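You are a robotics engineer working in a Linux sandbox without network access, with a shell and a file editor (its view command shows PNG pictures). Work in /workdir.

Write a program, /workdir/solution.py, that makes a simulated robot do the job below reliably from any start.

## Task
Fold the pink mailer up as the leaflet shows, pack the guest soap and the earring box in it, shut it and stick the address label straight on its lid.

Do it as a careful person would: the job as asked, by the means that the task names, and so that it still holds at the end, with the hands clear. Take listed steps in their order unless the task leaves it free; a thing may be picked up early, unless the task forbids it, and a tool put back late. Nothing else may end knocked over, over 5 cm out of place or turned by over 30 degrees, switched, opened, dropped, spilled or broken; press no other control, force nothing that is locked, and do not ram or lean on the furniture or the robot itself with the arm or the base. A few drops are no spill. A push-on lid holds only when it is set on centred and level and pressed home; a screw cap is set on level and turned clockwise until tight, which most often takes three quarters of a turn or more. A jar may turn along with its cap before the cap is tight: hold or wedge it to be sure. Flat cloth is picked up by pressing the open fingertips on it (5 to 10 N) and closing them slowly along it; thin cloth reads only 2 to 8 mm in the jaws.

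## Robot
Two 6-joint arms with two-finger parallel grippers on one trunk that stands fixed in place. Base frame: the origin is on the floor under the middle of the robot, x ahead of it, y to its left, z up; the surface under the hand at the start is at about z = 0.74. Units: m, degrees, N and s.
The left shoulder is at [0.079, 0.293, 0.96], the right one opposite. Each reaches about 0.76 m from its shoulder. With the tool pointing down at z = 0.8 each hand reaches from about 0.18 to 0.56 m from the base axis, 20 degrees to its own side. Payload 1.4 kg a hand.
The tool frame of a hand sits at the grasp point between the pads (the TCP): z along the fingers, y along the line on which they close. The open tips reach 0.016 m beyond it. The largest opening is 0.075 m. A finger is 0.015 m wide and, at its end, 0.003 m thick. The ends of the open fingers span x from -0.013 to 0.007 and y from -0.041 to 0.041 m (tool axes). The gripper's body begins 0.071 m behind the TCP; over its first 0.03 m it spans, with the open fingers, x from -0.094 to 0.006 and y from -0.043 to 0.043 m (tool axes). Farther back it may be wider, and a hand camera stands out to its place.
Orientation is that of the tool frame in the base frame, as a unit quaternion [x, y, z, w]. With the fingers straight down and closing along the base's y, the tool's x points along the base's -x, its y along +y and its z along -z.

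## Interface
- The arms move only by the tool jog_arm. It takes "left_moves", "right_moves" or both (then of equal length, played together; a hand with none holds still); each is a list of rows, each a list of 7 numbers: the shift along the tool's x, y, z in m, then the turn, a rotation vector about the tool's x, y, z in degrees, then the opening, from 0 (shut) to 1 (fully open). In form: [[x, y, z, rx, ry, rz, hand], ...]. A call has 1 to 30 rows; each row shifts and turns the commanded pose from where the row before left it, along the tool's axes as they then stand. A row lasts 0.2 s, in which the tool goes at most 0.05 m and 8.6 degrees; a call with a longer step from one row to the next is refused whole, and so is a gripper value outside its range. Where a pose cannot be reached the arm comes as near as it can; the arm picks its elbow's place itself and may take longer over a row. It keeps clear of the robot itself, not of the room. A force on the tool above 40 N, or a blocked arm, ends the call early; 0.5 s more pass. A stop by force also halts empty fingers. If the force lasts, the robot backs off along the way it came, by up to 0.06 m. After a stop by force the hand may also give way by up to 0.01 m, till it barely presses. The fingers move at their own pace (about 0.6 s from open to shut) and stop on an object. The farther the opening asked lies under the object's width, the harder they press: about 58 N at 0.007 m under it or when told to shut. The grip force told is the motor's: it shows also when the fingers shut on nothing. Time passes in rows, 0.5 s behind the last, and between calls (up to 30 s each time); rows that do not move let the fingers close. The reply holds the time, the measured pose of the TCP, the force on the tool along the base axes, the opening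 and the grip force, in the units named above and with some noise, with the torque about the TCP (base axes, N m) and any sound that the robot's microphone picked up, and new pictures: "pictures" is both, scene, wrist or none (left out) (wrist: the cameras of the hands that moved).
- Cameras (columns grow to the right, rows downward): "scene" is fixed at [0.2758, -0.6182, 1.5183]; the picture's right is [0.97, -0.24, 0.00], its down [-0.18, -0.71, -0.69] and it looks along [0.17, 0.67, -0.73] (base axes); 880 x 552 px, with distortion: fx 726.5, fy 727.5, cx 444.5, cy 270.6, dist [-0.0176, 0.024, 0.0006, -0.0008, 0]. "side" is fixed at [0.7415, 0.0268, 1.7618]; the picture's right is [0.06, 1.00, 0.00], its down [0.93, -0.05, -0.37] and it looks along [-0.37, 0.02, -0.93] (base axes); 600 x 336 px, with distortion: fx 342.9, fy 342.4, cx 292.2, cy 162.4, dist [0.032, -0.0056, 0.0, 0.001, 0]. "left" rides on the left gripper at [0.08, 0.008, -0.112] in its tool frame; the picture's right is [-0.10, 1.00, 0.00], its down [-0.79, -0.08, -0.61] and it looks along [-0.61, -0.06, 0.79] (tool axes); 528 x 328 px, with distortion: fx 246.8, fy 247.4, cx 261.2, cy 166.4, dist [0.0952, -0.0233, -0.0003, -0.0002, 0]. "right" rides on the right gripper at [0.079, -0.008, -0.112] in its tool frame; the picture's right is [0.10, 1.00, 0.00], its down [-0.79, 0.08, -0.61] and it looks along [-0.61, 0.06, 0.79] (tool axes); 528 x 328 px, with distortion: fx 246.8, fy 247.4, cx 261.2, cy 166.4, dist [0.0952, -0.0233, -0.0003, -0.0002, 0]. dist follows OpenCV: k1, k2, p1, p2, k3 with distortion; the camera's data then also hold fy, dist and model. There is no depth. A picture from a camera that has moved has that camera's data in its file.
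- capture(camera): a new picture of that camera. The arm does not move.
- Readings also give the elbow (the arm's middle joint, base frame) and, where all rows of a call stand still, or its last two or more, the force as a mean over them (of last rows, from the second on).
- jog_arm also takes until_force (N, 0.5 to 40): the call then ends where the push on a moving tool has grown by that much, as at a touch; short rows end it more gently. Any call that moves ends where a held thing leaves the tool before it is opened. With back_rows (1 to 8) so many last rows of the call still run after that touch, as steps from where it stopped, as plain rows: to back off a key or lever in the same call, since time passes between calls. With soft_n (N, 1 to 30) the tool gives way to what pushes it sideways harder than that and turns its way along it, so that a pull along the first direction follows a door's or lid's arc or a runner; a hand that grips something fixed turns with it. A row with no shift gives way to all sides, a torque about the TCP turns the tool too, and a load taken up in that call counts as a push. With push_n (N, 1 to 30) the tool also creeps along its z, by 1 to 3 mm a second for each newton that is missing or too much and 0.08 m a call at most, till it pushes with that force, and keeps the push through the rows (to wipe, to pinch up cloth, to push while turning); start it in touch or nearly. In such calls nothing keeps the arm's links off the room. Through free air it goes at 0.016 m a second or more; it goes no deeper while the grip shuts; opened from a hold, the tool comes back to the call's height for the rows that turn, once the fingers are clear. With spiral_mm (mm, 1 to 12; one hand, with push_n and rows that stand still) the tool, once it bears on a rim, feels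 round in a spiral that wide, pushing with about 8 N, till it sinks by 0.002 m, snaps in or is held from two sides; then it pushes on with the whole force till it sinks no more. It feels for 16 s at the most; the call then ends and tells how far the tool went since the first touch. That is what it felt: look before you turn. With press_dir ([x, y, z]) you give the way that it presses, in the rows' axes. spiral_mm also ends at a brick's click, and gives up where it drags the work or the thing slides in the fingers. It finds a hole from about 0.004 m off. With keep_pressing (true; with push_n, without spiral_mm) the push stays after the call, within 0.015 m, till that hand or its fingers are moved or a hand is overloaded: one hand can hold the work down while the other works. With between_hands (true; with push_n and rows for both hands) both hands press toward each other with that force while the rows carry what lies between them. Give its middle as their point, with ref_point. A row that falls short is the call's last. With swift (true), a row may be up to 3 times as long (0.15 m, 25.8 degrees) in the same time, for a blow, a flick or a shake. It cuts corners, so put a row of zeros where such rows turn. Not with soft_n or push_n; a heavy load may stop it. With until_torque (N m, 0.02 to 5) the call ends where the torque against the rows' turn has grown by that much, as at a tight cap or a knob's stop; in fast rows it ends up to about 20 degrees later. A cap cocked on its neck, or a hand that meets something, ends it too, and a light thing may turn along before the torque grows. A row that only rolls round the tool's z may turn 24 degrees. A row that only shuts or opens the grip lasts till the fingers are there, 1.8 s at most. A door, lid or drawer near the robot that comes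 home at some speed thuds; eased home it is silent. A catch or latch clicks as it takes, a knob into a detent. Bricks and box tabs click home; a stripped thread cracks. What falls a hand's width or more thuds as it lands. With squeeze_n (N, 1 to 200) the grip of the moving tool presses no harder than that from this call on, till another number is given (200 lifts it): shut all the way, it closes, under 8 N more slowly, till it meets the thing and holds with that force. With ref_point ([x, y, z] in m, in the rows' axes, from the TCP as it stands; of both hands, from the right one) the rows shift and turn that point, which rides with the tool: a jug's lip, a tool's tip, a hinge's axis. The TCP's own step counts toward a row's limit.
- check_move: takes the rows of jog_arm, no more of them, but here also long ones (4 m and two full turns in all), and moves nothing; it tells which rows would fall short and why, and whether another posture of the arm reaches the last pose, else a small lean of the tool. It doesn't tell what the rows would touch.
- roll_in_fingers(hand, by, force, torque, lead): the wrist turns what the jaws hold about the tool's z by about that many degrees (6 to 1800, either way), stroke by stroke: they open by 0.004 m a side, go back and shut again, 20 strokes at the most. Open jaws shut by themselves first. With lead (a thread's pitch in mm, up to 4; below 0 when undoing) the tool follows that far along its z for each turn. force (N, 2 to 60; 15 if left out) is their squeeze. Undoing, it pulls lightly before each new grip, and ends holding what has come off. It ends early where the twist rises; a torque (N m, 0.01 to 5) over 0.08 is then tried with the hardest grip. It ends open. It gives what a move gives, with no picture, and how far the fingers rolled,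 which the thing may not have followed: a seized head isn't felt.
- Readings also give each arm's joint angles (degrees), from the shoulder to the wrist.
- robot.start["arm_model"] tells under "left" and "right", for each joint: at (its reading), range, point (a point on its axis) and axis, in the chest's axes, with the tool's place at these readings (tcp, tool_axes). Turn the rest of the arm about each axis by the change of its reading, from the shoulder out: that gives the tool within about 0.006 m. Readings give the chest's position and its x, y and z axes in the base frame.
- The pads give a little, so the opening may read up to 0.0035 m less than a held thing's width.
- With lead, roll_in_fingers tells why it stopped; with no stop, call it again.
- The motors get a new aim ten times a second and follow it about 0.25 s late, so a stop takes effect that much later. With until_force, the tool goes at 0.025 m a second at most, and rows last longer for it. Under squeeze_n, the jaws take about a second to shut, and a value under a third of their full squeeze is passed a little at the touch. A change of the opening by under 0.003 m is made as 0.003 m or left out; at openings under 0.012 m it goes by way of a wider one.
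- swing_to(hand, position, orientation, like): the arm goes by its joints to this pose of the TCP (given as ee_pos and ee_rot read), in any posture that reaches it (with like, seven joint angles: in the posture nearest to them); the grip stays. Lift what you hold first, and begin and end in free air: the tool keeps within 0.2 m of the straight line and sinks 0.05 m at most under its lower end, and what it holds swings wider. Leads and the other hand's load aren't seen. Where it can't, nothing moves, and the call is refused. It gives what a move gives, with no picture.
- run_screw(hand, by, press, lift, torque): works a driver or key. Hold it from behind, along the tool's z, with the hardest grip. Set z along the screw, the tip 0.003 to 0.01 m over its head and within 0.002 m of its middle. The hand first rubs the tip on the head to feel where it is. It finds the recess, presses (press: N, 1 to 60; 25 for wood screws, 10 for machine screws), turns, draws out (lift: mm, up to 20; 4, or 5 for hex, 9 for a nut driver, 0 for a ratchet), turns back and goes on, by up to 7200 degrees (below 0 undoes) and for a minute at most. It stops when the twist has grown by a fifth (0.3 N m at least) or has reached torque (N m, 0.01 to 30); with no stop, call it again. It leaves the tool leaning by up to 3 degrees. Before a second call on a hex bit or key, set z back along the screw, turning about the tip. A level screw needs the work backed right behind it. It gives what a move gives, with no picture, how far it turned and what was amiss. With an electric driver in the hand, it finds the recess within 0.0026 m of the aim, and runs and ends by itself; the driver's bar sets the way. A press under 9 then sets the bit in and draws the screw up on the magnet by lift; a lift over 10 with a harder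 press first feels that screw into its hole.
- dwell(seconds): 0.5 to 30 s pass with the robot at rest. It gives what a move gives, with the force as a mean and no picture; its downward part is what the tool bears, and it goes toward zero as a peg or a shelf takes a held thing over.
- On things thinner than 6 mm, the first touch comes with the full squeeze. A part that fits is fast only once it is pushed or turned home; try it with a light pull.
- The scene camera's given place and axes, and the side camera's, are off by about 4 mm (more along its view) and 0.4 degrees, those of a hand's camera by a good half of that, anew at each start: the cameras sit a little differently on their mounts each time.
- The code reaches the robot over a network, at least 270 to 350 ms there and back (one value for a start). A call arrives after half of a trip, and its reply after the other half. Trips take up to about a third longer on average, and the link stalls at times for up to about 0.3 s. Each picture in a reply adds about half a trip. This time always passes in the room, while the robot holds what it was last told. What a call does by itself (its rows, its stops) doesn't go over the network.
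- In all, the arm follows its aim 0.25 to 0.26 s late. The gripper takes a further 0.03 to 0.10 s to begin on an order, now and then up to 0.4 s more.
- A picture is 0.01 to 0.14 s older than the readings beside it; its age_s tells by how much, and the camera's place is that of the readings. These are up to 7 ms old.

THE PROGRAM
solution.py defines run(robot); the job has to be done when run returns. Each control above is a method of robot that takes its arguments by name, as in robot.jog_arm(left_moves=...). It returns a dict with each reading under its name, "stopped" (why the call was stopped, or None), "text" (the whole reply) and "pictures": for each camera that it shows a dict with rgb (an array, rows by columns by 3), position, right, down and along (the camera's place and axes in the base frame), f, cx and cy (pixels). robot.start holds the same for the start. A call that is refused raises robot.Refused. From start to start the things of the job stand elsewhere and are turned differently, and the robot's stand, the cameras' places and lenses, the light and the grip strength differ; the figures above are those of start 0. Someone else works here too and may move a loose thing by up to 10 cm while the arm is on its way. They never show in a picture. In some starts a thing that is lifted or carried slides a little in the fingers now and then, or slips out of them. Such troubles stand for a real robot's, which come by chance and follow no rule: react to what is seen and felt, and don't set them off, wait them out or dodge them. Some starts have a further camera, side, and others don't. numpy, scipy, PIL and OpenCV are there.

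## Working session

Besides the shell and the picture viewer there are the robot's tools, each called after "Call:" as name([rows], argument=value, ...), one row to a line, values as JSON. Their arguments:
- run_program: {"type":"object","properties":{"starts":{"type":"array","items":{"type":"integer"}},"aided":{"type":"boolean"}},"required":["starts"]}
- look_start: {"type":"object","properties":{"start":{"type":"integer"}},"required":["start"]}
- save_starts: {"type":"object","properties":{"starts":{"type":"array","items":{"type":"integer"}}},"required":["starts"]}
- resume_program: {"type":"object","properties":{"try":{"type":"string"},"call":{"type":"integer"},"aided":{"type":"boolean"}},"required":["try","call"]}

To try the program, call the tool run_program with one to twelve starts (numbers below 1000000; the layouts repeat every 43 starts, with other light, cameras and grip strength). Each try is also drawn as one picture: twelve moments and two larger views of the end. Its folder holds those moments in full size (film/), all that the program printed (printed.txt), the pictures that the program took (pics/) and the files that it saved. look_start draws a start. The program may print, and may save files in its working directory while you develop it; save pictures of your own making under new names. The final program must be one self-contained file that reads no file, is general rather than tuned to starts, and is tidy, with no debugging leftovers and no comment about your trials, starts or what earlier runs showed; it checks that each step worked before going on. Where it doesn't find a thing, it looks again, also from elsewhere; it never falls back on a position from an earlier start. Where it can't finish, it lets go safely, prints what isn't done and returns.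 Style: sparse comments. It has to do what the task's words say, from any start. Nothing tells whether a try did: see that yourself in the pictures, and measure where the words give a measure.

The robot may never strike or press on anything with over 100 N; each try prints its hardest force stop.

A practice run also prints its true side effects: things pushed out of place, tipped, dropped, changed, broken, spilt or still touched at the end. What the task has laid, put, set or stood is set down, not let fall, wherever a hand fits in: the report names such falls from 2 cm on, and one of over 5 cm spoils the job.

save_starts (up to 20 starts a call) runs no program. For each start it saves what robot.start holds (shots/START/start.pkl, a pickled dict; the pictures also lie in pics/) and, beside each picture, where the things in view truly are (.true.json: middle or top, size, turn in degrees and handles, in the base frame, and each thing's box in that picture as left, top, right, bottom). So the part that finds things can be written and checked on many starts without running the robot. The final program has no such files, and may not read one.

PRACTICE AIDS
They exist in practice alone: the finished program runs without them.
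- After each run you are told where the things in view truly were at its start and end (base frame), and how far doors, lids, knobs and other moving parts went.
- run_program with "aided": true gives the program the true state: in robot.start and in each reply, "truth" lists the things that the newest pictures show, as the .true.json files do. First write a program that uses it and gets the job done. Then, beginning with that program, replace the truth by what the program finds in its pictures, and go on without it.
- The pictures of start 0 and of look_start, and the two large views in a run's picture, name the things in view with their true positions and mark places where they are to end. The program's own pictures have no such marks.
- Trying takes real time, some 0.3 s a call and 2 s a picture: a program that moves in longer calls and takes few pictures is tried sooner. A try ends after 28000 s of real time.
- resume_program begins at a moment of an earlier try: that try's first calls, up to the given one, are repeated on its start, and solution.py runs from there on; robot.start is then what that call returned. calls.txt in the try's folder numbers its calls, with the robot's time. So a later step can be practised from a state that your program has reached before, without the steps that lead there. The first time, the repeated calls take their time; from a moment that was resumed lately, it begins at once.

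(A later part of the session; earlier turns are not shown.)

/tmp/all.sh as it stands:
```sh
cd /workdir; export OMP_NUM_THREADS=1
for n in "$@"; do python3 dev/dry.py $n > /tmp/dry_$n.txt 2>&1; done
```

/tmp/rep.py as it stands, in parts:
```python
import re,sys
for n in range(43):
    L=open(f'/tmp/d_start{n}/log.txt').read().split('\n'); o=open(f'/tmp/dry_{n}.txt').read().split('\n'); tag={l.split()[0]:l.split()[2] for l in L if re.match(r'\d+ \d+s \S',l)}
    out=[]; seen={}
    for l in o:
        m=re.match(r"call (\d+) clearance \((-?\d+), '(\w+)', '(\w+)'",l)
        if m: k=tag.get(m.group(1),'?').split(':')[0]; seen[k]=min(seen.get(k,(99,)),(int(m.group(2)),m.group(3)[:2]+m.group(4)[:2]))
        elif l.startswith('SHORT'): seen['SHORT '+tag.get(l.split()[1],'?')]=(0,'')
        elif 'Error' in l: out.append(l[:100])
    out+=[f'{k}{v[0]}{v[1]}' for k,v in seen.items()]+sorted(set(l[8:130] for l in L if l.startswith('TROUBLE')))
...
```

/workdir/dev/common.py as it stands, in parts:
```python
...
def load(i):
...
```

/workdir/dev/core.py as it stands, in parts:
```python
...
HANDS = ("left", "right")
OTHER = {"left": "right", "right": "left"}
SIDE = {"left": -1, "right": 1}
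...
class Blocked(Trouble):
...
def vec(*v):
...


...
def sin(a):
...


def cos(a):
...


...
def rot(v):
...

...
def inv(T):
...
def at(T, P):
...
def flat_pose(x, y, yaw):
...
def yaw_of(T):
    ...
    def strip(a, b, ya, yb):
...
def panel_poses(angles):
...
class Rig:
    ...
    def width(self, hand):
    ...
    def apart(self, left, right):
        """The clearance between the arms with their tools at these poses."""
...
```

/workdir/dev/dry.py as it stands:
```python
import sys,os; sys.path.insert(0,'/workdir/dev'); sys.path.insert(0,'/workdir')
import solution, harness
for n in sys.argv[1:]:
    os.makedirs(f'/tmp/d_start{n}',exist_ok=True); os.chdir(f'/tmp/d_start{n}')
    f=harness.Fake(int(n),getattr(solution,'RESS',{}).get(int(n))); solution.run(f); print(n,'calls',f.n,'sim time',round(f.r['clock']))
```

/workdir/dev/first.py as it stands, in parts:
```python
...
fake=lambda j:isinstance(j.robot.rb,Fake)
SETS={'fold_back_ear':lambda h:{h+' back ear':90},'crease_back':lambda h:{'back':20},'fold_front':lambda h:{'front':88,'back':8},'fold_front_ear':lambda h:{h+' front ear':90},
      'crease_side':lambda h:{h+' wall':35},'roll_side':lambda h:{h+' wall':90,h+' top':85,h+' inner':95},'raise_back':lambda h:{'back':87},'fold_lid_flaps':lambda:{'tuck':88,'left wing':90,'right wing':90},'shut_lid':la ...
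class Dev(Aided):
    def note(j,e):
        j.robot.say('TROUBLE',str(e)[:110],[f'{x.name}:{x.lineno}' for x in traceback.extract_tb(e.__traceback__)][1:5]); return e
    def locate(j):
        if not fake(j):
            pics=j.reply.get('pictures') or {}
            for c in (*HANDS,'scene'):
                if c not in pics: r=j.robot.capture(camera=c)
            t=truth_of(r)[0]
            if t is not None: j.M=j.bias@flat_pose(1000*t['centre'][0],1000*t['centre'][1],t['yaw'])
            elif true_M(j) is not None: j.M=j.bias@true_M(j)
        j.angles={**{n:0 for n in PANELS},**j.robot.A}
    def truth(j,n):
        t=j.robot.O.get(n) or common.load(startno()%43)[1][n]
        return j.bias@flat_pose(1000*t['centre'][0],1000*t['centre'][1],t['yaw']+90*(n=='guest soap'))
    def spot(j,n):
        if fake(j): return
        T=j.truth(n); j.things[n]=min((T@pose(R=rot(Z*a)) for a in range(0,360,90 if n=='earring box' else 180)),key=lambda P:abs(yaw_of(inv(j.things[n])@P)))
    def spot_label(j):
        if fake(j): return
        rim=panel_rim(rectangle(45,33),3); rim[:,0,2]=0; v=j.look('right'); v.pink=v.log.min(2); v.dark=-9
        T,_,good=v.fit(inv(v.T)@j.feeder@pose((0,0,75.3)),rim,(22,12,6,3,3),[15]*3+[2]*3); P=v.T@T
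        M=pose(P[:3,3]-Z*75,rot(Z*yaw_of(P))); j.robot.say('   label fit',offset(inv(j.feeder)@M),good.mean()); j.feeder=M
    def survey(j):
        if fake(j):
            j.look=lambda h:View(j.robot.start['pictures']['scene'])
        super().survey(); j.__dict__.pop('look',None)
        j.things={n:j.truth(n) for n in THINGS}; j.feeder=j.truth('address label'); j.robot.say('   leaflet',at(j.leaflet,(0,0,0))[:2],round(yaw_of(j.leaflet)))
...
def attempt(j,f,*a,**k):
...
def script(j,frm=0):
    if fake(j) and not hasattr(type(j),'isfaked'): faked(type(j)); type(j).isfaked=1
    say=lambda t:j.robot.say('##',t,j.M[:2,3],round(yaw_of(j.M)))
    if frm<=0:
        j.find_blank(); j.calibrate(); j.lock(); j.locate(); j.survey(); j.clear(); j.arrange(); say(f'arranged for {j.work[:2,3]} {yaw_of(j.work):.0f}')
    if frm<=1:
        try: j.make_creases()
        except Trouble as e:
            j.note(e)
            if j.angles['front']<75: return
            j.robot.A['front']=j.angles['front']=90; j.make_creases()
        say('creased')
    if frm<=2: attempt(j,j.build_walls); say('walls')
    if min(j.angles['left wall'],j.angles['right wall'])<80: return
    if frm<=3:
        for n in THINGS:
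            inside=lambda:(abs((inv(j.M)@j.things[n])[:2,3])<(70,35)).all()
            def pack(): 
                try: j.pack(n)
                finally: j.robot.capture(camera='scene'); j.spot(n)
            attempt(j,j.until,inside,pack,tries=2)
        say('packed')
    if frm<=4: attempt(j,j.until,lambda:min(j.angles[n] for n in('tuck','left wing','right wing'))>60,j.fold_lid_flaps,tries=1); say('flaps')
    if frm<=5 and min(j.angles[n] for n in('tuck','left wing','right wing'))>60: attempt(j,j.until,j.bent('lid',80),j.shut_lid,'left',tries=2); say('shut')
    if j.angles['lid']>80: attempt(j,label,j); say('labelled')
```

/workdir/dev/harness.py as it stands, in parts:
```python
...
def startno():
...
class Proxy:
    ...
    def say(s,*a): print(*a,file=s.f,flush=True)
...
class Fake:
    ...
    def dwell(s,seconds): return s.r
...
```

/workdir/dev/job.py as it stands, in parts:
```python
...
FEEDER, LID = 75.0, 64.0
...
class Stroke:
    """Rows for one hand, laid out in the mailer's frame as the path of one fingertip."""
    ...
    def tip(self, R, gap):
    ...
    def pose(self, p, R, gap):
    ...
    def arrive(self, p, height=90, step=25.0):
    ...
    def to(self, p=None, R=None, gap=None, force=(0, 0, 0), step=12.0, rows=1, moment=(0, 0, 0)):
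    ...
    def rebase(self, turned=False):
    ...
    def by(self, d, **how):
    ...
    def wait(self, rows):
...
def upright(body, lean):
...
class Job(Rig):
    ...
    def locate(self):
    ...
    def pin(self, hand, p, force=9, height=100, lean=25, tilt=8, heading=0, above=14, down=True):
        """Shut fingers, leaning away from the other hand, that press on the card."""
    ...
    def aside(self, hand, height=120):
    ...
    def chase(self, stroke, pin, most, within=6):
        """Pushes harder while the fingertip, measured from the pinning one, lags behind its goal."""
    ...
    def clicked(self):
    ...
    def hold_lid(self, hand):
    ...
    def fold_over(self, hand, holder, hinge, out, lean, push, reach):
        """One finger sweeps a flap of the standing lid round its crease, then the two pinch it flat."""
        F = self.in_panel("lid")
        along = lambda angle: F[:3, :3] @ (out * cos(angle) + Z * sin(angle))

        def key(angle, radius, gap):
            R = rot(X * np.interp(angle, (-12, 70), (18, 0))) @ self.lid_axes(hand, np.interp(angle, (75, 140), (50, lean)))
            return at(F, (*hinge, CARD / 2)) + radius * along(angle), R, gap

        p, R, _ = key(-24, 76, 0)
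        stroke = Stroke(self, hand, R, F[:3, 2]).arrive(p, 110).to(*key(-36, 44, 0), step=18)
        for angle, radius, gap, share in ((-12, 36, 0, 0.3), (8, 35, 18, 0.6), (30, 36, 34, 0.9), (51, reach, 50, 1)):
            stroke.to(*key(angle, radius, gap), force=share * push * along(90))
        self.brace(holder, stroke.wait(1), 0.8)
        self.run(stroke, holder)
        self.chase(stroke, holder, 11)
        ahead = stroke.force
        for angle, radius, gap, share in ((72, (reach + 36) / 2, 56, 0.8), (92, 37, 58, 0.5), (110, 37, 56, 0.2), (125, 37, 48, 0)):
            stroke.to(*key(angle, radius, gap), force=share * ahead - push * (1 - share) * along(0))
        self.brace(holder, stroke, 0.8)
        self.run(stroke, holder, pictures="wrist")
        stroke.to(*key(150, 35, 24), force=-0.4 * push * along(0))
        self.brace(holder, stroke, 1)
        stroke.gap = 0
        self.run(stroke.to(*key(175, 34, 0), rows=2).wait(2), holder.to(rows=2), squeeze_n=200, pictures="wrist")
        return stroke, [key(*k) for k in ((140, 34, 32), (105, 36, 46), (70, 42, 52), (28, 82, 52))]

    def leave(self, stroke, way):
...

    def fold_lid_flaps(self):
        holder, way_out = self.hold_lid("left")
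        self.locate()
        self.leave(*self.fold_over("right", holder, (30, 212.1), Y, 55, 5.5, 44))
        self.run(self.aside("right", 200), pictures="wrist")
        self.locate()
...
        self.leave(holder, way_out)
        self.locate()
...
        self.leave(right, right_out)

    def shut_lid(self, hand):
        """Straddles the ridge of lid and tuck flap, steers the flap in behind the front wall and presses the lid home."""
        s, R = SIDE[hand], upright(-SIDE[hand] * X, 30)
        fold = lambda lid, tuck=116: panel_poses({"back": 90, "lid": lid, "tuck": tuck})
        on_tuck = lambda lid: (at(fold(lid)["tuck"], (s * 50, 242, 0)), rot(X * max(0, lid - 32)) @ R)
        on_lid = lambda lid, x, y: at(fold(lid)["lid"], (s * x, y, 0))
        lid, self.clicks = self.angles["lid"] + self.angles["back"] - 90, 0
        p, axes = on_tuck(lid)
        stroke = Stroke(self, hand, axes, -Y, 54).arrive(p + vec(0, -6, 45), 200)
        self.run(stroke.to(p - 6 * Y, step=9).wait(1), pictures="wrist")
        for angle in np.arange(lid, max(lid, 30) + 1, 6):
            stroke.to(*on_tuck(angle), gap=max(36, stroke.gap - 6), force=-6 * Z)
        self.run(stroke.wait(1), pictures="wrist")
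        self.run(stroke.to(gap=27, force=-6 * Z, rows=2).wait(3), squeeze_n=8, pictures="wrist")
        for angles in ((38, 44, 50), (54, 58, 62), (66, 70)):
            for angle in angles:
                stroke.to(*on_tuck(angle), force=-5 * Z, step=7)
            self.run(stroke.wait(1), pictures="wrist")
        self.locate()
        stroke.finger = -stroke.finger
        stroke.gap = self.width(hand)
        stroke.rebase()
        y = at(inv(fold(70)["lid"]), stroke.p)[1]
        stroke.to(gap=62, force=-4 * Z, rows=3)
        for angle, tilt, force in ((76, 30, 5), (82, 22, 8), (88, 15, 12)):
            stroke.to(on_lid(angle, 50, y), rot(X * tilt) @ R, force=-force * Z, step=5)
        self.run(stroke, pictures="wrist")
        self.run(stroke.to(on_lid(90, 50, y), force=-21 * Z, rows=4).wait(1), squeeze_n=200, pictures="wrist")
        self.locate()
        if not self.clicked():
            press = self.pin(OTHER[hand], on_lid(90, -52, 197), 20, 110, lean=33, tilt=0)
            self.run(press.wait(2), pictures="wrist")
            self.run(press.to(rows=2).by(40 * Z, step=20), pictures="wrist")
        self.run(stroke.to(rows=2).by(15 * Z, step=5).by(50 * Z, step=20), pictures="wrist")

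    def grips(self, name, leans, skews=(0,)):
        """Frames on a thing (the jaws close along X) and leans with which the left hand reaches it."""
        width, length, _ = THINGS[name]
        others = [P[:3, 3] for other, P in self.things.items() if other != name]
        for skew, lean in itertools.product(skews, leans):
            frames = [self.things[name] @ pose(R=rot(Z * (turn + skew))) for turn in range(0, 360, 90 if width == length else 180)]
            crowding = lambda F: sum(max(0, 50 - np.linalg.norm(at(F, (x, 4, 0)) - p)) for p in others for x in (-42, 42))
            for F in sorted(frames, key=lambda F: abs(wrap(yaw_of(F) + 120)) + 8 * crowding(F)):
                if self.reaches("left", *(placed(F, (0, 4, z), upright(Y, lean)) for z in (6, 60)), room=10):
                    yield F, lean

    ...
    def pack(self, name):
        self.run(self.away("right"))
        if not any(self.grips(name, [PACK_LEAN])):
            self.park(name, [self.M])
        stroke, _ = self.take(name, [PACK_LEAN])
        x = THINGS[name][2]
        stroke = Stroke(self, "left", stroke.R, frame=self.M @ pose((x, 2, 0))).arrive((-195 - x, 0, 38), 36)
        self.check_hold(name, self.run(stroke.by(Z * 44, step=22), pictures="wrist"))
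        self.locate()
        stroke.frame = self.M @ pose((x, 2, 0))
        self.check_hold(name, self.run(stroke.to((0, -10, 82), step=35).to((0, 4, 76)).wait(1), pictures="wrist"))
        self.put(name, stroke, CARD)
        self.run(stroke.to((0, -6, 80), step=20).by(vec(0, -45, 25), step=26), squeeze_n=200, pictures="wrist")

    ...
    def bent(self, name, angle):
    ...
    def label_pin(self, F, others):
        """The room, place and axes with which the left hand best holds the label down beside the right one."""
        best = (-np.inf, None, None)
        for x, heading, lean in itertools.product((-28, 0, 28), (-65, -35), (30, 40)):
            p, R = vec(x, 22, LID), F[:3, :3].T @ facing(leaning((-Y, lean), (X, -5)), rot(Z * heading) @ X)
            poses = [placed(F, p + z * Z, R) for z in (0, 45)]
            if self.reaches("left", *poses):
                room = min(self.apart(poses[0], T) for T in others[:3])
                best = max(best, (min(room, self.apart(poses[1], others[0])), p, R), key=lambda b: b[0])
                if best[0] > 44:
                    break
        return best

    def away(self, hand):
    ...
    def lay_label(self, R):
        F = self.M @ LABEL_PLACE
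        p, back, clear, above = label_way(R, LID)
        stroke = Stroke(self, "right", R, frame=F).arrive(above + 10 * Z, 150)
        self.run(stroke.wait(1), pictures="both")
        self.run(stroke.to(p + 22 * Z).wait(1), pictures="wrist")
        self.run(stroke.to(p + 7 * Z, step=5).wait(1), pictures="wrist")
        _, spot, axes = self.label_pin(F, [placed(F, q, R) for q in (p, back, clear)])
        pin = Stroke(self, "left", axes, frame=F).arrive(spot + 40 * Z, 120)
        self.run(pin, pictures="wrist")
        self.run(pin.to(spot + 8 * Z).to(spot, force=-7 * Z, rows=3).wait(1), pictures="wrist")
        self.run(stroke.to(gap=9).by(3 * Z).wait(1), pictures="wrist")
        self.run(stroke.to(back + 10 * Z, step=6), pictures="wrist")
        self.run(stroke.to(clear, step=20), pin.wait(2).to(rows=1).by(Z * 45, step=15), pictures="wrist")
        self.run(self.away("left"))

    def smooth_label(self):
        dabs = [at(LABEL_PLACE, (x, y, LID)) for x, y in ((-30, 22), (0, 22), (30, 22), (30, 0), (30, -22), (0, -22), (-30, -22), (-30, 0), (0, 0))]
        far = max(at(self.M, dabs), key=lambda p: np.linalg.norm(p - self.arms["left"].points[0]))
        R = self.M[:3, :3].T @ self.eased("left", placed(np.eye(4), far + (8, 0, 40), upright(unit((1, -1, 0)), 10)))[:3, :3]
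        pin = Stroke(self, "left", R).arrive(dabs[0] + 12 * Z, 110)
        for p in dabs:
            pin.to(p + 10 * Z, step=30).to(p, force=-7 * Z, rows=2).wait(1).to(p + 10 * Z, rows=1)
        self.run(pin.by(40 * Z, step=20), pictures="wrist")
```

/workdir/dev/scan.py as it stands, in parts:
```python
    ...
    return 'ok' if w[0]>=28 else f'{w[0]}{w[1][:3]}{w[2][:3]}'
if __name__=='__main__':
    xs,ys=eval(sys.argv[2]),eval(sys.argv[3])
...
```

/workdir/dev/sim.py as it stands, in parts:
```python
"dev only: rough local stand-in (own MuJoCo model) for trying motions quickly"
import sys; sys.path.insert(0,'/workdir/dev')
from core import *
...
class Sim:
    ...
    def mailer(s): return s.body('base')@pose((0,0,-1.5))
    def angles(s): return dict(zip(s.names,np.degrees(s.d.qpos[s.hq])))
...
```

```bash
cd /workdir && cat > /tmp/t_shut2.py <<'E'
import sys,os; sys.path.insert(0,'/workdir/dev')
from first import *
from sim import Sim
M=flat_pose(402,10,-95)
def make(T0,mu):
    A={'front':90,'back':90,'tuck':T0,'lid':0}
    for h in HANDS: A.update({h+' front ear':90,h+' back ear':90,h+' wall':90,h+' top':90,h+' inner':90,h+' wing':94 if h=='left' else 104})
    sim=Sim(4,M=M,mu=mu,mucard=0.45,angles=A)
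    for n in ('front','back'): i=sim.names.index(n); sim.m.jnt_stiffness[sim.hj[i]]*=20; sim.m.dof_damping[sim.m.jnt_dofadr[sim.hj[i]]]*=40; sim.m.dof_armature[sim.m.jnt_dofadr[sim.hj[i]]]=3e-4
    return sim
def trial(T0=92,mu=.7,dy=0,dz=0,r=42,thrust=6,sq=6,l0=30,tl=32,end=64,gap=10,nrm=0,verbose=0):
    sim=make(T0,mu); j=Job(sim); j.M=pose(at(M,(0,dy,dz)),M[:3,:3]); s=-1; R=upright(X,30); out=[]
    def run(st,**k):
        j.run(st,**k); a=sim.angles(); m=inv(M)@sim.mailer(); out.append(f"{a['lid']:.0f}/{a['tuck']:.0f}"+(f"(w{j.width('left'):.0f} y{m[1,3]:.0f})" if verbose else ''))
    fold=lambda lid,tuck=114:panel_poses({"back":90,"lid":lid,"tuck":tuck})
    on=lambda lid:(at(fold(lid)["tuck"],(s*50,212+r,0)),rot(X*max(0,lid-tl))@R)
    F=lambda lid:thrust*vec(0,sin(lid),-cos(lid))+nrm*vec(0,-cos(lid),-sin(lid))
    p,ax=on(0); st=Stroke(j,'left',ax,-Y,r+18).arrive(p+vec(0,0,45),200); run(st.to(p,step=9))
    for a in np.arange(0,l0+1,6): st.to(*on(a),gap=max(r*1.25+2,st.gap-6),force=F(a))
    run(st); j.gap['left']=st.gap
    g=st.gap; st.to(gap=r*1.1,force=F(l0),rows=2); st.gaps=[gap]*len(st.gaps)
    def go(st):
        st.gaps=[gap]*len(st.gaps); run(st,squeeze_n=sq)
    go(st.wait(3))
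    for A in (np.arange(l0+6,49,6),(52,56),(60,end)):
        for a in A: st.to(*on(a),force=F(a),step=7)
        go(st.wait(1))
    a=sim.angles(); tip=at(panel_poses(a)['tuck'],(0,267,1.5))
    return ('OK ' if tip[1]>-50 and tip[2]<59 else 'no ')+' '.join(out)+f' tip{tip[1]:.0f},{tip[2]:.0f}'
if __name__=='__main__':
    for kw in eval(sys.argv[1]): print(kw,trial(**kw))
E
export OMP_NUM_THREADS=1; time python3 /tmp/t_shut2.py "[dict(r=r,thrust=t,sq=q,verbose=1) for r in (34,44) for t in (2,7) for q in (4,8)]"
```

```text
{'r': 34, 'thrust': 2, 'sq': 4, 'verbose': 1} OK 4/103(w52 y0) 32/102(w45 y2) 31/107(w41 y2) 50/104(w40 y4) 58/103(w39 y7) 61/105(w36 y11) tip-49,56
{'r': 34, 'thrust': 2, 'sq': 8, 'verbose': 1} OK 4/103(w52 y0) 32/102(w45 y2) 30/115(w36 y2) 51/114(w32 y3) 59/113(w30 y6) 68/105(w28 y11) tip-48,45
{'r': 34, 'thrust': 7, 'sq': 4, 'verbose': 1} no 4/103(w52 y0) 34/102(w45 y14) 33/106(w41 y15) 48/105(w39 y15) 55/104(w38 y17) 59/106(w35 y19) tip-49,60
{'r': 34, 'thrust': 7, 'sq': 8, 'verbose': 1} OK 4/103(w52 y0) 34/102(w45 y14) 31/115(w36 y15) 48/114(w32 y15) 56/114(w29 y16) 63/108(w27 y19) tip-46,52
{'r': 44, 'thrust': 2, 'sq': 4, 'verbose': 1} OK 4/105(w62 y0) 34/103(w57 y4) 31/110(w50 y5) 50/109(w48 y5) 58/108(w48 y6) 64/107(w46 y8) tip-47,51
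{'r': 44, 'thrust': 2, 'sq': 8, 'verbose': 1} OK 4/105(w62 y0) 34/103(w57 y4) 30/115(w45 y5) 51/115(w42 y5) 60/114(w39 y7) 67/114(w36 y9) tip-39,46
{'r': 44, 'thrust': 7, 'sq': 4, 'verbose': 1} OK 4/105(w62 y0) 35/103(w57 y17) 33/110(w50 y17) 47/110(w47 y18) 54/109(w45 y18) 60/109(w44 y19) tip-46,58
{'r': 44, 'thrust': 7, 'sq': 8, 'verbose': 1} OK 4/105(w62 y0) 35/103(w57 y17) 32/115(w45 y17) 49/115(w40 y18) 57/114(w37 y18) 63/114(w34 y20) tip-40,52
real	0m12.128s
user	0m12.028s
sys	0m0.058s
```

```bash
cd /workdir && cat > /tmp/edlib.py <<'E'
import re
class F:
    def __init__(s,p): s.p='/workdir/dev/'+p; s.t=open(s.p).read()
    def rep(s,a,b,n=1):
        assert s.t.count(a)>=1,a
        assert n!=1 or s.t.count(a)==1,('many',a)
        s.t=s.t.replace(a,b)
    def body(s,name,new):
        m=re.search(r'    def '+name+r'\(.*?(?=\n    def |\n\nclass |\n\ndef |\Z)',s.t,re.S); assert m,name
        s.t=s.t[:m.start()]+new.strip('\n')+('\n' if new.strip() else '')+s.t[m.end()+(0 if new.strip() else 1):]
    def save(s): open(s.p,'w').write(s.t)
E
cat > /tmp/ed2.py <<'E'
import sys; sys.path.insert(0,'/tmp')
from edlib import F
f=F('job.py')
f.body('shut_lid','''
    def shut_lid(self, hand):
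        """Pinches lid and tuck flap together, steers the flap in behind the front wall and presses the lid home."""
        s, R = SIDE[hand], upright(-SIDE[hand] * X, 30)

        def astride(lid, gap):
            tilt = rot(X * max(0, lid - 32))
            return at(panel_poses({"back": 90, "lid": lid, "tuck": 114})["tuck"], (s * 50, 255, 0)) + tilt[:, 1] * gap / 2, tilt @ R

        thrust = lambda lid: 3.5 * vec(0, sin(lid), -cos(lid))
        lid, self.clicks = self.angles["lid"] + self.angles["back"] - 90, 0
        p, axes = astride(lid, 54)
        stroke = Stroke(self, hand, axes, gap=66).arrive(p + 48 * Z, 200)
        self.run(stroke.to(p, step=10).wait(1), pictures="wrist")
        for angle in np.arange(lid, max(lid, 30) + 1, 6):
            stroke.to(*astride(angle, 50), gap=max(56, stroke.gap - 3), force=thrust(angle))
        self.run(stroke.wait(1), pictures="wrist")
        stroke.gap = 0
        self.run(stroke.wait(4), squeeze_n=9)
        for angle in (36, 42, 48, 53, 58, 63, 68):
            stroke.to(*astride(angle, 42), force=thrust(angle), step=9)
        self.run(stroke.wait(1), pictures="wrist")
        stroke.finger, stroke.gap = np.sign(stroke.R[1, 1]), self.width(hand)
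        p = stroke.rebase().p
        for share, tilt, gap, force in ((0.3, 28, 52, 4), (0.6, 21, 62, 6), (0.9, 14, 62, 10)):
            stroke.to(p + share * vec(0, -8, LID - p[2]), rot(X * tilt) @ R, gap, -force * Z, step=5)
        self.run(stroke, pictures="wrist")
        self.run(stroke.to(vec(p[0], p[1] - 8, LID), force=-20 * Z, rows=4).wait(1), squeeze_n=200, pictures="wrist")
        self.locate()
        if not self.clicked():
            press = self.pin(OTHER[hand], (-s * 52, -35, LID), 20, 110, lean=33, tilt=0)
            self.run(press.wait(2), pictures="wrist")
            self.run(press.to(rows=2).by(40 * Z, step=20), pictures="wrist")
        self.run(stroke.to(rows=2).by(15 * Z, step=5).by(50 * Z, step=20), pictures="wrist")
''')
f.rep('''        self.run(stroke.to(*key(175, 34, 0), rows=2).wait(2), holder.to(rows=2), squeeze_n=200, pictures="wrist")
''','''        self.run(stroke.to(*key(175, 34, 0), rows=2).wait(2), holder.to(rows=2), squeeze_n=200, pictures="wrist")
''')
f.body('fold_lid_flaps','''
    def fold_tuck(self):
        holder, way_out = self.hold_lid("left")
        self.locate()
        stroke, way = self.fold_over("right", holder, (30, 212.1), Y, 55, 5.5, 44)
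        self.leave(holder, way_out)
        if self.width("right") > 4:
            # The longer a crease is held flat, the less it springs back.
            for _ in range(2):
                self.reply = self.robot.dwell(seconds=20)
        self.leave(stroke, way)

    def fold_wings(self):
        holder, way_out = self.hold_lid("left")
        self.locate()
        right, right_out = self.fold_over("right", holder, (82.1, 148), X, 70, 3, 36)
        self.leave(holder, way_out)
        self.locate()
        self.leave(*self.fold_over("left", right, (-82.1, 148), -X, 70, 3, 36))
        self.leave(right, right_out)
''')
f.save()
f=F('first.py')
f.rep("'fold_lid_flaps':lambda:{'tuck':88,'left wing':90,'right wing':90}","'fold_tuck':lambda:{'tuck':100},'fold_wings':lambda:{'left wing':90,'right wing':90}")
f.rep("""    if frm<=4: attempt(j,j.until,lambda:min(j.angles[n] for n in('tuck','left wing','right wing'))>60,j.fold_lid_flaps,tries=1); say('flaps')""","""    if frm<=4:
        attempt(j,j.until,j.bent('tuck',75),j.fold_tuck,tries=3); attempt(j,j.until,lambda:min(j.angles[n] for n in('left wing','right wing'))>80,j.fold_wings,tries=1); say('flaps')""")
f.save()
E
python3 /tmp/ed2.py; cat > /tmp/t_shut3.py <<'E'
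import sys; sys.path.insert(0,'/tmp')
from t_shut2 import *
def trial(T0=92,mu=.7,dy=0,dz=0,L0=0):
    sim=make(T0,mu); out=[]
    class J(Job):
        def run(j,*s,**k):
            Job.run(j,*s,**k); a=sim.angles(); out.append(f"{a['lid']:.0f}/{a['tuck']:.0f}")
    j=J(sim); j.M=pose(at(M,(0,dy,dz)),M[:3,:3]); j.angles=dict(lid=L0,back=90,tuck=T0); j.shut_lid('left'); m=inv(M)@sim.mailer()
    return ' '.join(out)+f' M{m[:2,3].round()} {yaw_of(m):.0f}'
for kw in [dict(),dict(mu=.55),dict(dy=7),dict(dy=-7),dict(dz=4),dict(dz=-4),dict(T0=78),dict(T0=107),dict(T0=107,mu=.55,dy=6)]: print(kw,trial(**kw))
E
export OMP_NUM_THREADS=1; python3 /tmp/t_shut3.py
```

```text
{} 4/103 30/107 28/115 68/115 88/92 92/92 92/93 92/93 65/104 M[ 0. -4.] 1
{'mu': 0.55} 4/103 30/107 28/115 68/115 88/92 92/92 92/93 92/94 65/104 M[-1. -2.] 1
{'dy': 7} 4/104 34/103 31/115 70/114 90/92 92/92 92/93 93/94 66/104 M[ 2. 16.] 1
{'dy': -7} 4/102 26/110 27/115 68/115 89/92 92/92 92/93 93/94 67/104 M[ 0. -1.] 1
{'dz': 4} 3/100 28/105 26/115 66/115 87/92 92/92 92/93 92/93 52/94 M[0. 6.] 3
{'dz': -4} 5/106 31/110 30/115 70/115 73/105 76/105 94/97 94/97 88/97 M[-20.  -9.] 8
{'T0': 78} 5/101 31/104 29/115 68/114 70/103 93/87 93/87 93/87 92/88 M[ -5. -12.] 1
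{'T0': 107} 1/109 16/114 14/115 43/115 40/115 41/115 39/115 37/115 19/107 M[-11. -19.] 12
{'T0': 107, 'mu': 0.55, 'dy': 6} 1/110 27/114 27/115 67/115 89/107 94/108 95/111 95/111 64/107 M[0. 3.] 0
```

```bash
cd /workdir && cat > /tmp/ed3.py <<'E'
import sys; sys.path.insert(0,'/tmp')
from edlib import F
f=F('job.py')
f.rep("def astride(lid, gap):","def astride(lid, gap, tuck=114):"); f.rep('"tuck": 114})','"tuck": tuck})')
f.rep("stroke.to(*astride(angle, 50), gap=max(56, stroke.gap - 3), force=thrust(angle))","stroke.to(*astride(angle, 54, np.interp(angle, (0, 14, 30), (122, 124, 118))), gap=max(58, stroke.gap - 3), force=thrust(angle))")
f.rep("for angle in (36, 42, 48, 53, 58, 63, 68):","for angle in (36, 42, 48, 53, 58, 62, 66):")
f.rep("""((0.3, 28, 52, 4), (0.6, 21, 62, 6), (0.9, 14, 62, 10)):
            stroke.to(p + share * vec(0, -8, LID - p[2]), rot(X * tilt) @ R, gap, -force * Z, step=5)""","""((0.1, 20, stroke.gap + 5, 3), (0.25, 8, 52, 4), (0.45, 6, 66, 5), (0.9, 6, 66, 9)):
            stroke.to(p + share * vec(0, -8, LID - p[2]), rot(X * tilt) @ R, gap, -force * Z, step=7)""")
f.save()
E
python3 /tmp/ed3.py; sed -i 's/dict(T0=107,mu=.55,dy=6)/dict(T0=107,mu=.55,dy=6),dict(T0=110,dz=4,dy=-6),dict(T0=107,dz=4,dy=6),dict(T0=107,dz=-4,dy=-6)/' /tmp/t_shut3.py; export OMP_NUM_THREADS=1; python3 /tmp/t_shut3.py
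```

```text
{} 4/103 31/105 29/115 65/115 88/92 92/92 92/93 92/94 66/104 M[0. 9.] 0
{'mu': 0.55} 4/103 31/105 29/115 66/115 88/92 92/92 92/93 92/94 67/104 M[-2.  8.] 0
{'dy': 7} 4/104 35/102 32/115 67/114 89/92 92/92 92/93 92/94 52/94 M[ 0. 16.] 2
{'dy': -7} 4/102 26/111 26/115 64/115 88/92 92/92 92/93 92/94 66/104 M[-0.  2.] 1
{'dz': 4} 3/100 28/107 26/115 63/115 86/93 92/92 92/93 92/93 64/105 M[-0.  6.] 1
{'dz': -4} 5/106 33/108 31/115 67/115 91/92 92/92 92/93 93/94 69/103 M[ 0. 10.] -0
{'T0': 78} 5/101 32/104 29/115 66/114 91/89 93/87 93/87 93/87 92/88 M[-4.  6.] -0
{'T0': 107} 1/109 26/114 27/115 64/115 89/107 94/108 95/111 95/111 66/107 M[3. 9.] 0
{'T0': 107, 'mu': 0.55, 'dy': 6} 1/110 29/114 29/115 65/115 89/107 94/108 95/111 95/111 66/107 M[ 2. 14.] 0
{'T0': 110, 'dz': 4, 'dy': -6} 0/110 1/110 1/113 37/115 26/111 34/112 48/115 42/113 22/110 M[ 13. -47.] 17
{'T0': 107, 'dz': 4, 'dy': 6} 0/107 27/114 27/115 64/115 86/107 94/108 95/110 95/110 48/107 M[3. 7.] 3
{'T0': 107, 'dz': -4, 'dy': -6} 0/107 1/107 0/110 37/115 37/107 45/108 54/115 48/112 24/107 M[ 13. -47.] 18
```

```bash
cd /workdir && cat > /tmp/ed3.py <<'E'
import sys; sys.path.insert(0,'/tmp')
from edlib import F
f=F('job.py')
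f.rep("(s * 50, 255, 0)","(s * 50, 252, 0)")
f.rep("""astride(lid, 54)
        stroke = Stroke(self, hand, axes, gap=66)""","""astride(lid, 52)
        stroke = Stroke(self, hand, axes, gap=52)""")
f.rep("astride(angle, 54, np.interp(angle, (0, 14, 30), (122, 124, 118))), gap=max(58, stroke.gap - 3), force","astride(angle, 52, np.interp(angle, (0, 14, 30), (122, 124, 118))), force")
f.rep("astride(angle, 42)","astride(angle, 40)")
f.save()
E
python3 /tmp/ed3.py; sed -i 's/dict(T0=107,dz=-4,dy=-6)/dict(T0=107,dz=-4,dy=-6),dict(T0=110,dy=-9),dict(T0=100,dy=9,mu=.6)/' /tmp/t_shut3.py; export OMP_NUM_THREADS=1; python3 /tmp/t_shut3.py
```

```text
{} 4/104 35/102 31/115 67/114 89/92 92/92 92/93 92/94 52/94 M[-0.  9.] 2
{'mu': 0.55} 4/104 35/102 32/115 67/114 89/92 92/92 92/93 92/94 66/104 M[-2.  9.] 1
{'dy': 7} 5/106 38/100 35/115 69/114 90/92 92/92 92/93 92/93 48/93 M[-0. 18.] 5
{'dy': -7} 4/103 29/109 29/115 65/114 89/92 92/92 92/93 92/94 52/94 M[-1.  1.] 2
{'dz': 4} 3/100 32/104 29/115 65/114 87/93 92/92 92/93 92/93 52/94 M[-1.  6.] 2
{'dz': -4} 5/108 37/103 34/115 69/114 91/92 92/92 92/93 93/94 53/94 M[-1. 11.] 2
{'T0': 78} 5/102 38/94 36/115 71/103 92/87 92/87 93/87 93/87 92/88 M[-2. 18.] 0
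{'T0': 107} 1/110 29/114 29/115 65/115 89/107 94/108 95/111 95/111 65/107 M[ 3. 10.] 0
{'T0': 107, 'mu': 0.55, 'dy': 6} 2/112 29/114 29/115 65/115 89/107 94/108 95/111 95/111 66/107 M[ 2. 15.] 0
{'T0': 110, 'dz': 4, 'dy': -6} 0/110 20/115 22/115 61/115 86/110 95/110 95/111 95/111 47/110 M[ 2. -6.] 3
{'T0': 107, 'dz': 4, 'dy': 6} 1/109 30/114 29/115 65/115 87/107 94/108 95/110 95/110 47/107 M[2. 8.] 4
{'T0': 107, 'dz': -4, 'dy': -6} 2/111 29/115 30/115 66/115 91/107 94/108 95/111 95/111 68/107 M[1. 4.] -0
{'T0': 110, 'dy': -9} 0/110 24/115 26/115 64/115 89/110 95/110 95/111 95/111 48/110 M[ 1. -8.] 3
{'T0': 100, 'dy': 9, 'mu': 0.6} 4/109 36/108 34/115 68/114 90/100 93/101 94/104 94/106 49/101 M[ 1. 15.] 3
```

```bash
cd /workdir && cat > /tmp/ed3.py <<'E'
import sys; sys.path.insert(0,'/tmp')
from edlib import F
f=F('job.py')
f.rep("pose((x, 2, 0))","pose((x, 5, 0))",2)
f.rep("for _ in range(2):\n                self.reply = self.robot.dwell(seconds=20)","for _ in range(self.HOLD):\n                self.reply = self.robot.dwell(seconds=20)")
f.save()
f=F('first.py'); f.rep("class Dev(Aided):\n","class Dev(Aided):\n    HOLD=property(lambda j:2*(startno()%2))\n"); f.save()
E
python3 /tmp/ed3.py; (sh /tmp/all.sh $(seq 0 2 42) & sh /tmp/all.sh $(seq 1 2 41); wait); python3 /tmp/rep.py | cut -c1-200; grep -c 'slide:' /tmp/d_start{?,??}/log.txt | head -43 | awk -F: '{printf "%d ", $2/3}'
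```

```text
3 544 fold_back_ear23bofi lay_label22j4bo
4 496 lay_label10j4bo
5 481 fold_back_ear23bofi lay_label10j4bo
7 549 lay_label22j4bo
13 480 lay_label10j4bo
17 530 lay_label22j4bo
18 528 lay_label22j4bo
22 500 lay_label10j4bo
27 516 lay_label13j4bo
31 516 lay_label10j4bo
32 501 lay_label10j4bo
36 519 lay_label10j4bo
37 517 lay_label10j4bo
42 483 lay_label10j4bo
2 2 2 3 1 1 2 3 4 3 2 2 2 1 2 2 2 2 2 3 2 3 1 3 2 2 3 1 2 2 2 2 1 2 3 3 2 2 2 2 3 2 1 
```

```bash
cd /workdir && cat > /tmp/ed3.py <<'E'
import sys; sys.path.insert(0,'/tmp')
from edlib import F
f=F('job.py')
f.rep("""        self.run(stroke.to(clear, step=20), pin.wait(2).to(rows=1).by(Z * 45, step=15), pictures="wrist")
        self.run(self.away("left"))
""","""        self.run(pin.to(rows=1).by(Z * 25, step=13), pictures="wrist")
        self.run(self.away("left"))
        self.run(stroke.to(clear, step=20), pictures="both")
""")
f.rep("room = min(self.apart(poses[0], T) for T in others[:3])\n                best = max(best, (min(room, self.apart(poses[1], others[0])), p, R), key=lambda b: b[0])",
      "room = min(self.apart(P, T) for P in poses for T in others[:2])\n                best = max(best, (room, p, R), key=lambda b: b[0])")
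f.rep("""    def grips(self""","""    def press_lid(self):
        \"\"\"Presses a lid whose flaps are in home along its front edge.\"\"\"
        on_lid = lambda lid, x: at(panel_poses({"back": 90, "lid": lid})["lid"], (x, 198, 0))
        lid = min(90, self.angles["lid"] + self.angles["back"] - 90)
        pins = [self.pin(hand, on_lid(lid, 52 * s), 0, 130, lean=33, tilt=0, above=20, down=False) for hand, s in SIDE.items()]
        for pin, s in zip(pins, SIDE.values()):
            for angle in np.linspace(lid, 90, 4):
                pin.to(on_lid(angle, 52 * s), force=-3 * Z, step=8)
            pin.to(force=-22 * Z, rows=4).wait(2)
        self.run(*pins, pictures="wrist")
        self.run(*(pin.to(rows=2).by(15 * Z, step=5).by(40 * Z, step=20) for pin in pins), pictures="wrist")

    def close_lid(self):
        return self.press_lid() if self.angles["lid"] > 58 and self.angles["tuck"] > 80 else self.shut_lid("left")

    def grips(self""")
f.save()
f=F('first.py'); f.rep("j.until,j.bent('lid',80),j.shut_lid,'left',tries=2)","j.until,j.bent('lid',87),j.close_lid,tries=3)"); f.rep("j.angles['lid']>80","j.angles['lid']>75"); f.save()
E
python3 /tmp/ed3.py; (sh /tmp/all.sh $(seq 0 2 42) & sh /tmp/all.sh $(seq 1 2 41); wait); python3 /tmp/rep.py | cut -c1-200; cat > /tmp/t.py <<'E'
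import sys; sys.path.insert(0,'/workdir/dev')
from first import *
f=Fake(4); j=Job(f); j.M=flat_pose(402,10,-95); j.angles=dict(lid=65,back=90,tuck=95); j.run(*(j.aside(h) for h in HANDS)); j.press_lid(); print(f.worst)
E
python3 /tmp/t.py
```

```text
3 545 fold_back_ear23bofi lay_label22j4bo
4 497 lay_label10j4bo
5 482 fold_back_ear23bofi lay_label10j4bo
7 550 lay_label22j4bo
13 481 lay_label10j4bo
17 531 lay_label22j4bo
18 529 lay_label22j4bo
22 501 lay_label10j4bo
27 517 lay_label13j4bo
31 517 lay_label10j4bo
32 502 lay_label10j4bo
36 520 lay_label10j4bo
37 519 lay_label10j4bo
42 484 lay_label10j4bo
(46, 'body', 'body', 1)
```

```bash
cd /workdir && cat /tmp/dry_4.txt; grep lay_label /tmp/d_start4/log.txt | cut -c1-90
```

```text
call 161 clearance (10, 'j4', 'body', 29)
call 162 clearance (10, 'j4', 'body', 0)
4 calls 163 sim time 497
153 458s lay_label:951 r[-12.  -19.  124.2] F[ 1 -1  0] w0.0 
154 460s lay_label:952 r[-12.  -19.   91.1] F[ 1 -1  0] w0.0 
155 462s lay_label:953 r[-12.  -19.   76.2] F[ 1 -1  0] w0.0 
156 465s lay_label:956 l[ 24.   25.1 106.2] F[0 0 0] w0.0 
157 467s lay_label:957 l[16.9 24.3 58.8] F[0 0 0] w0.0 
158 469s lay_label:958 r[-12.  -19.   79.2] F[ 1 -1  0] w9.0 
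159 471s lay_label:959 r[-12.  -51.   79.2] F[ 1 -1  0] w9.0 
160 473s lay_label:960 l[24.  25.1 91.2] F[0 0 0] w0.0 
161 476s lay_label:961 l[-320.1  -75.5  171.4] F[0 0 0] w75.0 
162 478s lay_label:962 r[-12.  -64.  109.1] F[ 1 -1  0] w9.0 
```

```bash
cd /workdir && cat > /tmp/ed3.py <<'E'
import sys; sys.path.insert(0,'/tmp')
from edlib import F
f=F('job.py')
f.rep("""        self.run(stroke.to(clear, step=20), pictures="both")
""","""        self.run(stroke.to(clear, step=20), pictures="both")
        self.run(self.aside("right"))
""")
f.save()
E
python3 /tmp/ed3.py; (sh /tmp/all.sh 3 4 5 7 27 8 & sh /tmp/all.sh 13 17 18 22 31 32 36 37 42; wait); python3 /tmp/rep.py | cut -c1-200
```

```text
3 547 fold_back_ear23bofi lay_label22j4bo
4 498 lay_label10j4bo
5 484 fold_back_ear23bofi lay_label10j4bo
7 552 lay_label22j4bo
13 483 lay_label10j4bo
17 533 lay_label22j4bo
18 531 lay_label22j4bo
22 502 lay_label10j4bo
27 518 lay_label13j4bo
31 519 lay_label10j4bo
32 503 lay_label10j4bo
36 522 lay_label10j4bo
37 520 lay_label10j4bo
42 485 lay_label10j4bo
```

```bash
cd /workdir && sed -i 's/^        if worst\[0\]<s.warn: print(.call.,s.n,/        if worst[0]<s.warn: print("call",getattr(getattr(s,"proxy",None),"n",s.n-1)+1,/' dev/harness.py && sed -i 's/^    p.job=j$/    p.job=j\n    if isinstance(robot,Fake): robot.proxy=p/' dev/harness.py && sh /tmp/all.sh 4; cat /tmp/dry_4.txt; tail -8 /tmp/d_start4/log.txt | cut -c1-110
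```

```text
call 165 clearance (10, 'j4', 'body', 29)
call 166 clearance (10, 'j4', 'body', 0)
4 calls 164 sim time 498
162 478s lay_label:962 r[-12.  -64.  109.1] F[ 1 -1  0] w9.0 
163 481s lay_label:963 r[208.8 -18.2 140.9] F[ 1 -1  0] w75.0 
164 483s clear:224 l[-202.4  -54.2  140.9] F[0 0 0] w75.0 r[208.8 -18.3 140.9] F[ 1 -1  0] w75.0 
165 490s smooth_label:972 l[ 53.3 -18.1  74.9] F[0 0 0] w0.0 
166 496s smooth_label:972 l[ 23.3   3.9 114.9] F[0 0 0] w0.0 
167 498s clear:224 l[-202.4  -54.2  140.9] F[0 0 0] w75.0 r[208.8 -18.3 140.9] F[ 1 -1  0] w75.0 
## labelled [400.  10.] -95
wall 7
```

```bash
cd /workdir && cat > /tmp/ed3.py <<'E'
import sys; sys.path.insert(0,'/tmp')
from edlib import F
f=F('job.py')
f.rep("""        self.run(self.aside("right"))

""","\n")
f.rep("""    def smooth_label(self):
""","""    def smooth_label(self):
        self.run(self.away("right"))
""")
f.save()
E
python3 /tmp/ed3.py; (sh /tmp/all.sh 3 4 5 7 27 8 & sh /tmp/all.sh 13 17 18 22 31 32 36 37 42; wait); python3 /tmp/rep.py | cut -c1-200
```

```text
3 547 fold_back_ear23bofi
5 484 fold_back_ear23bofi
```

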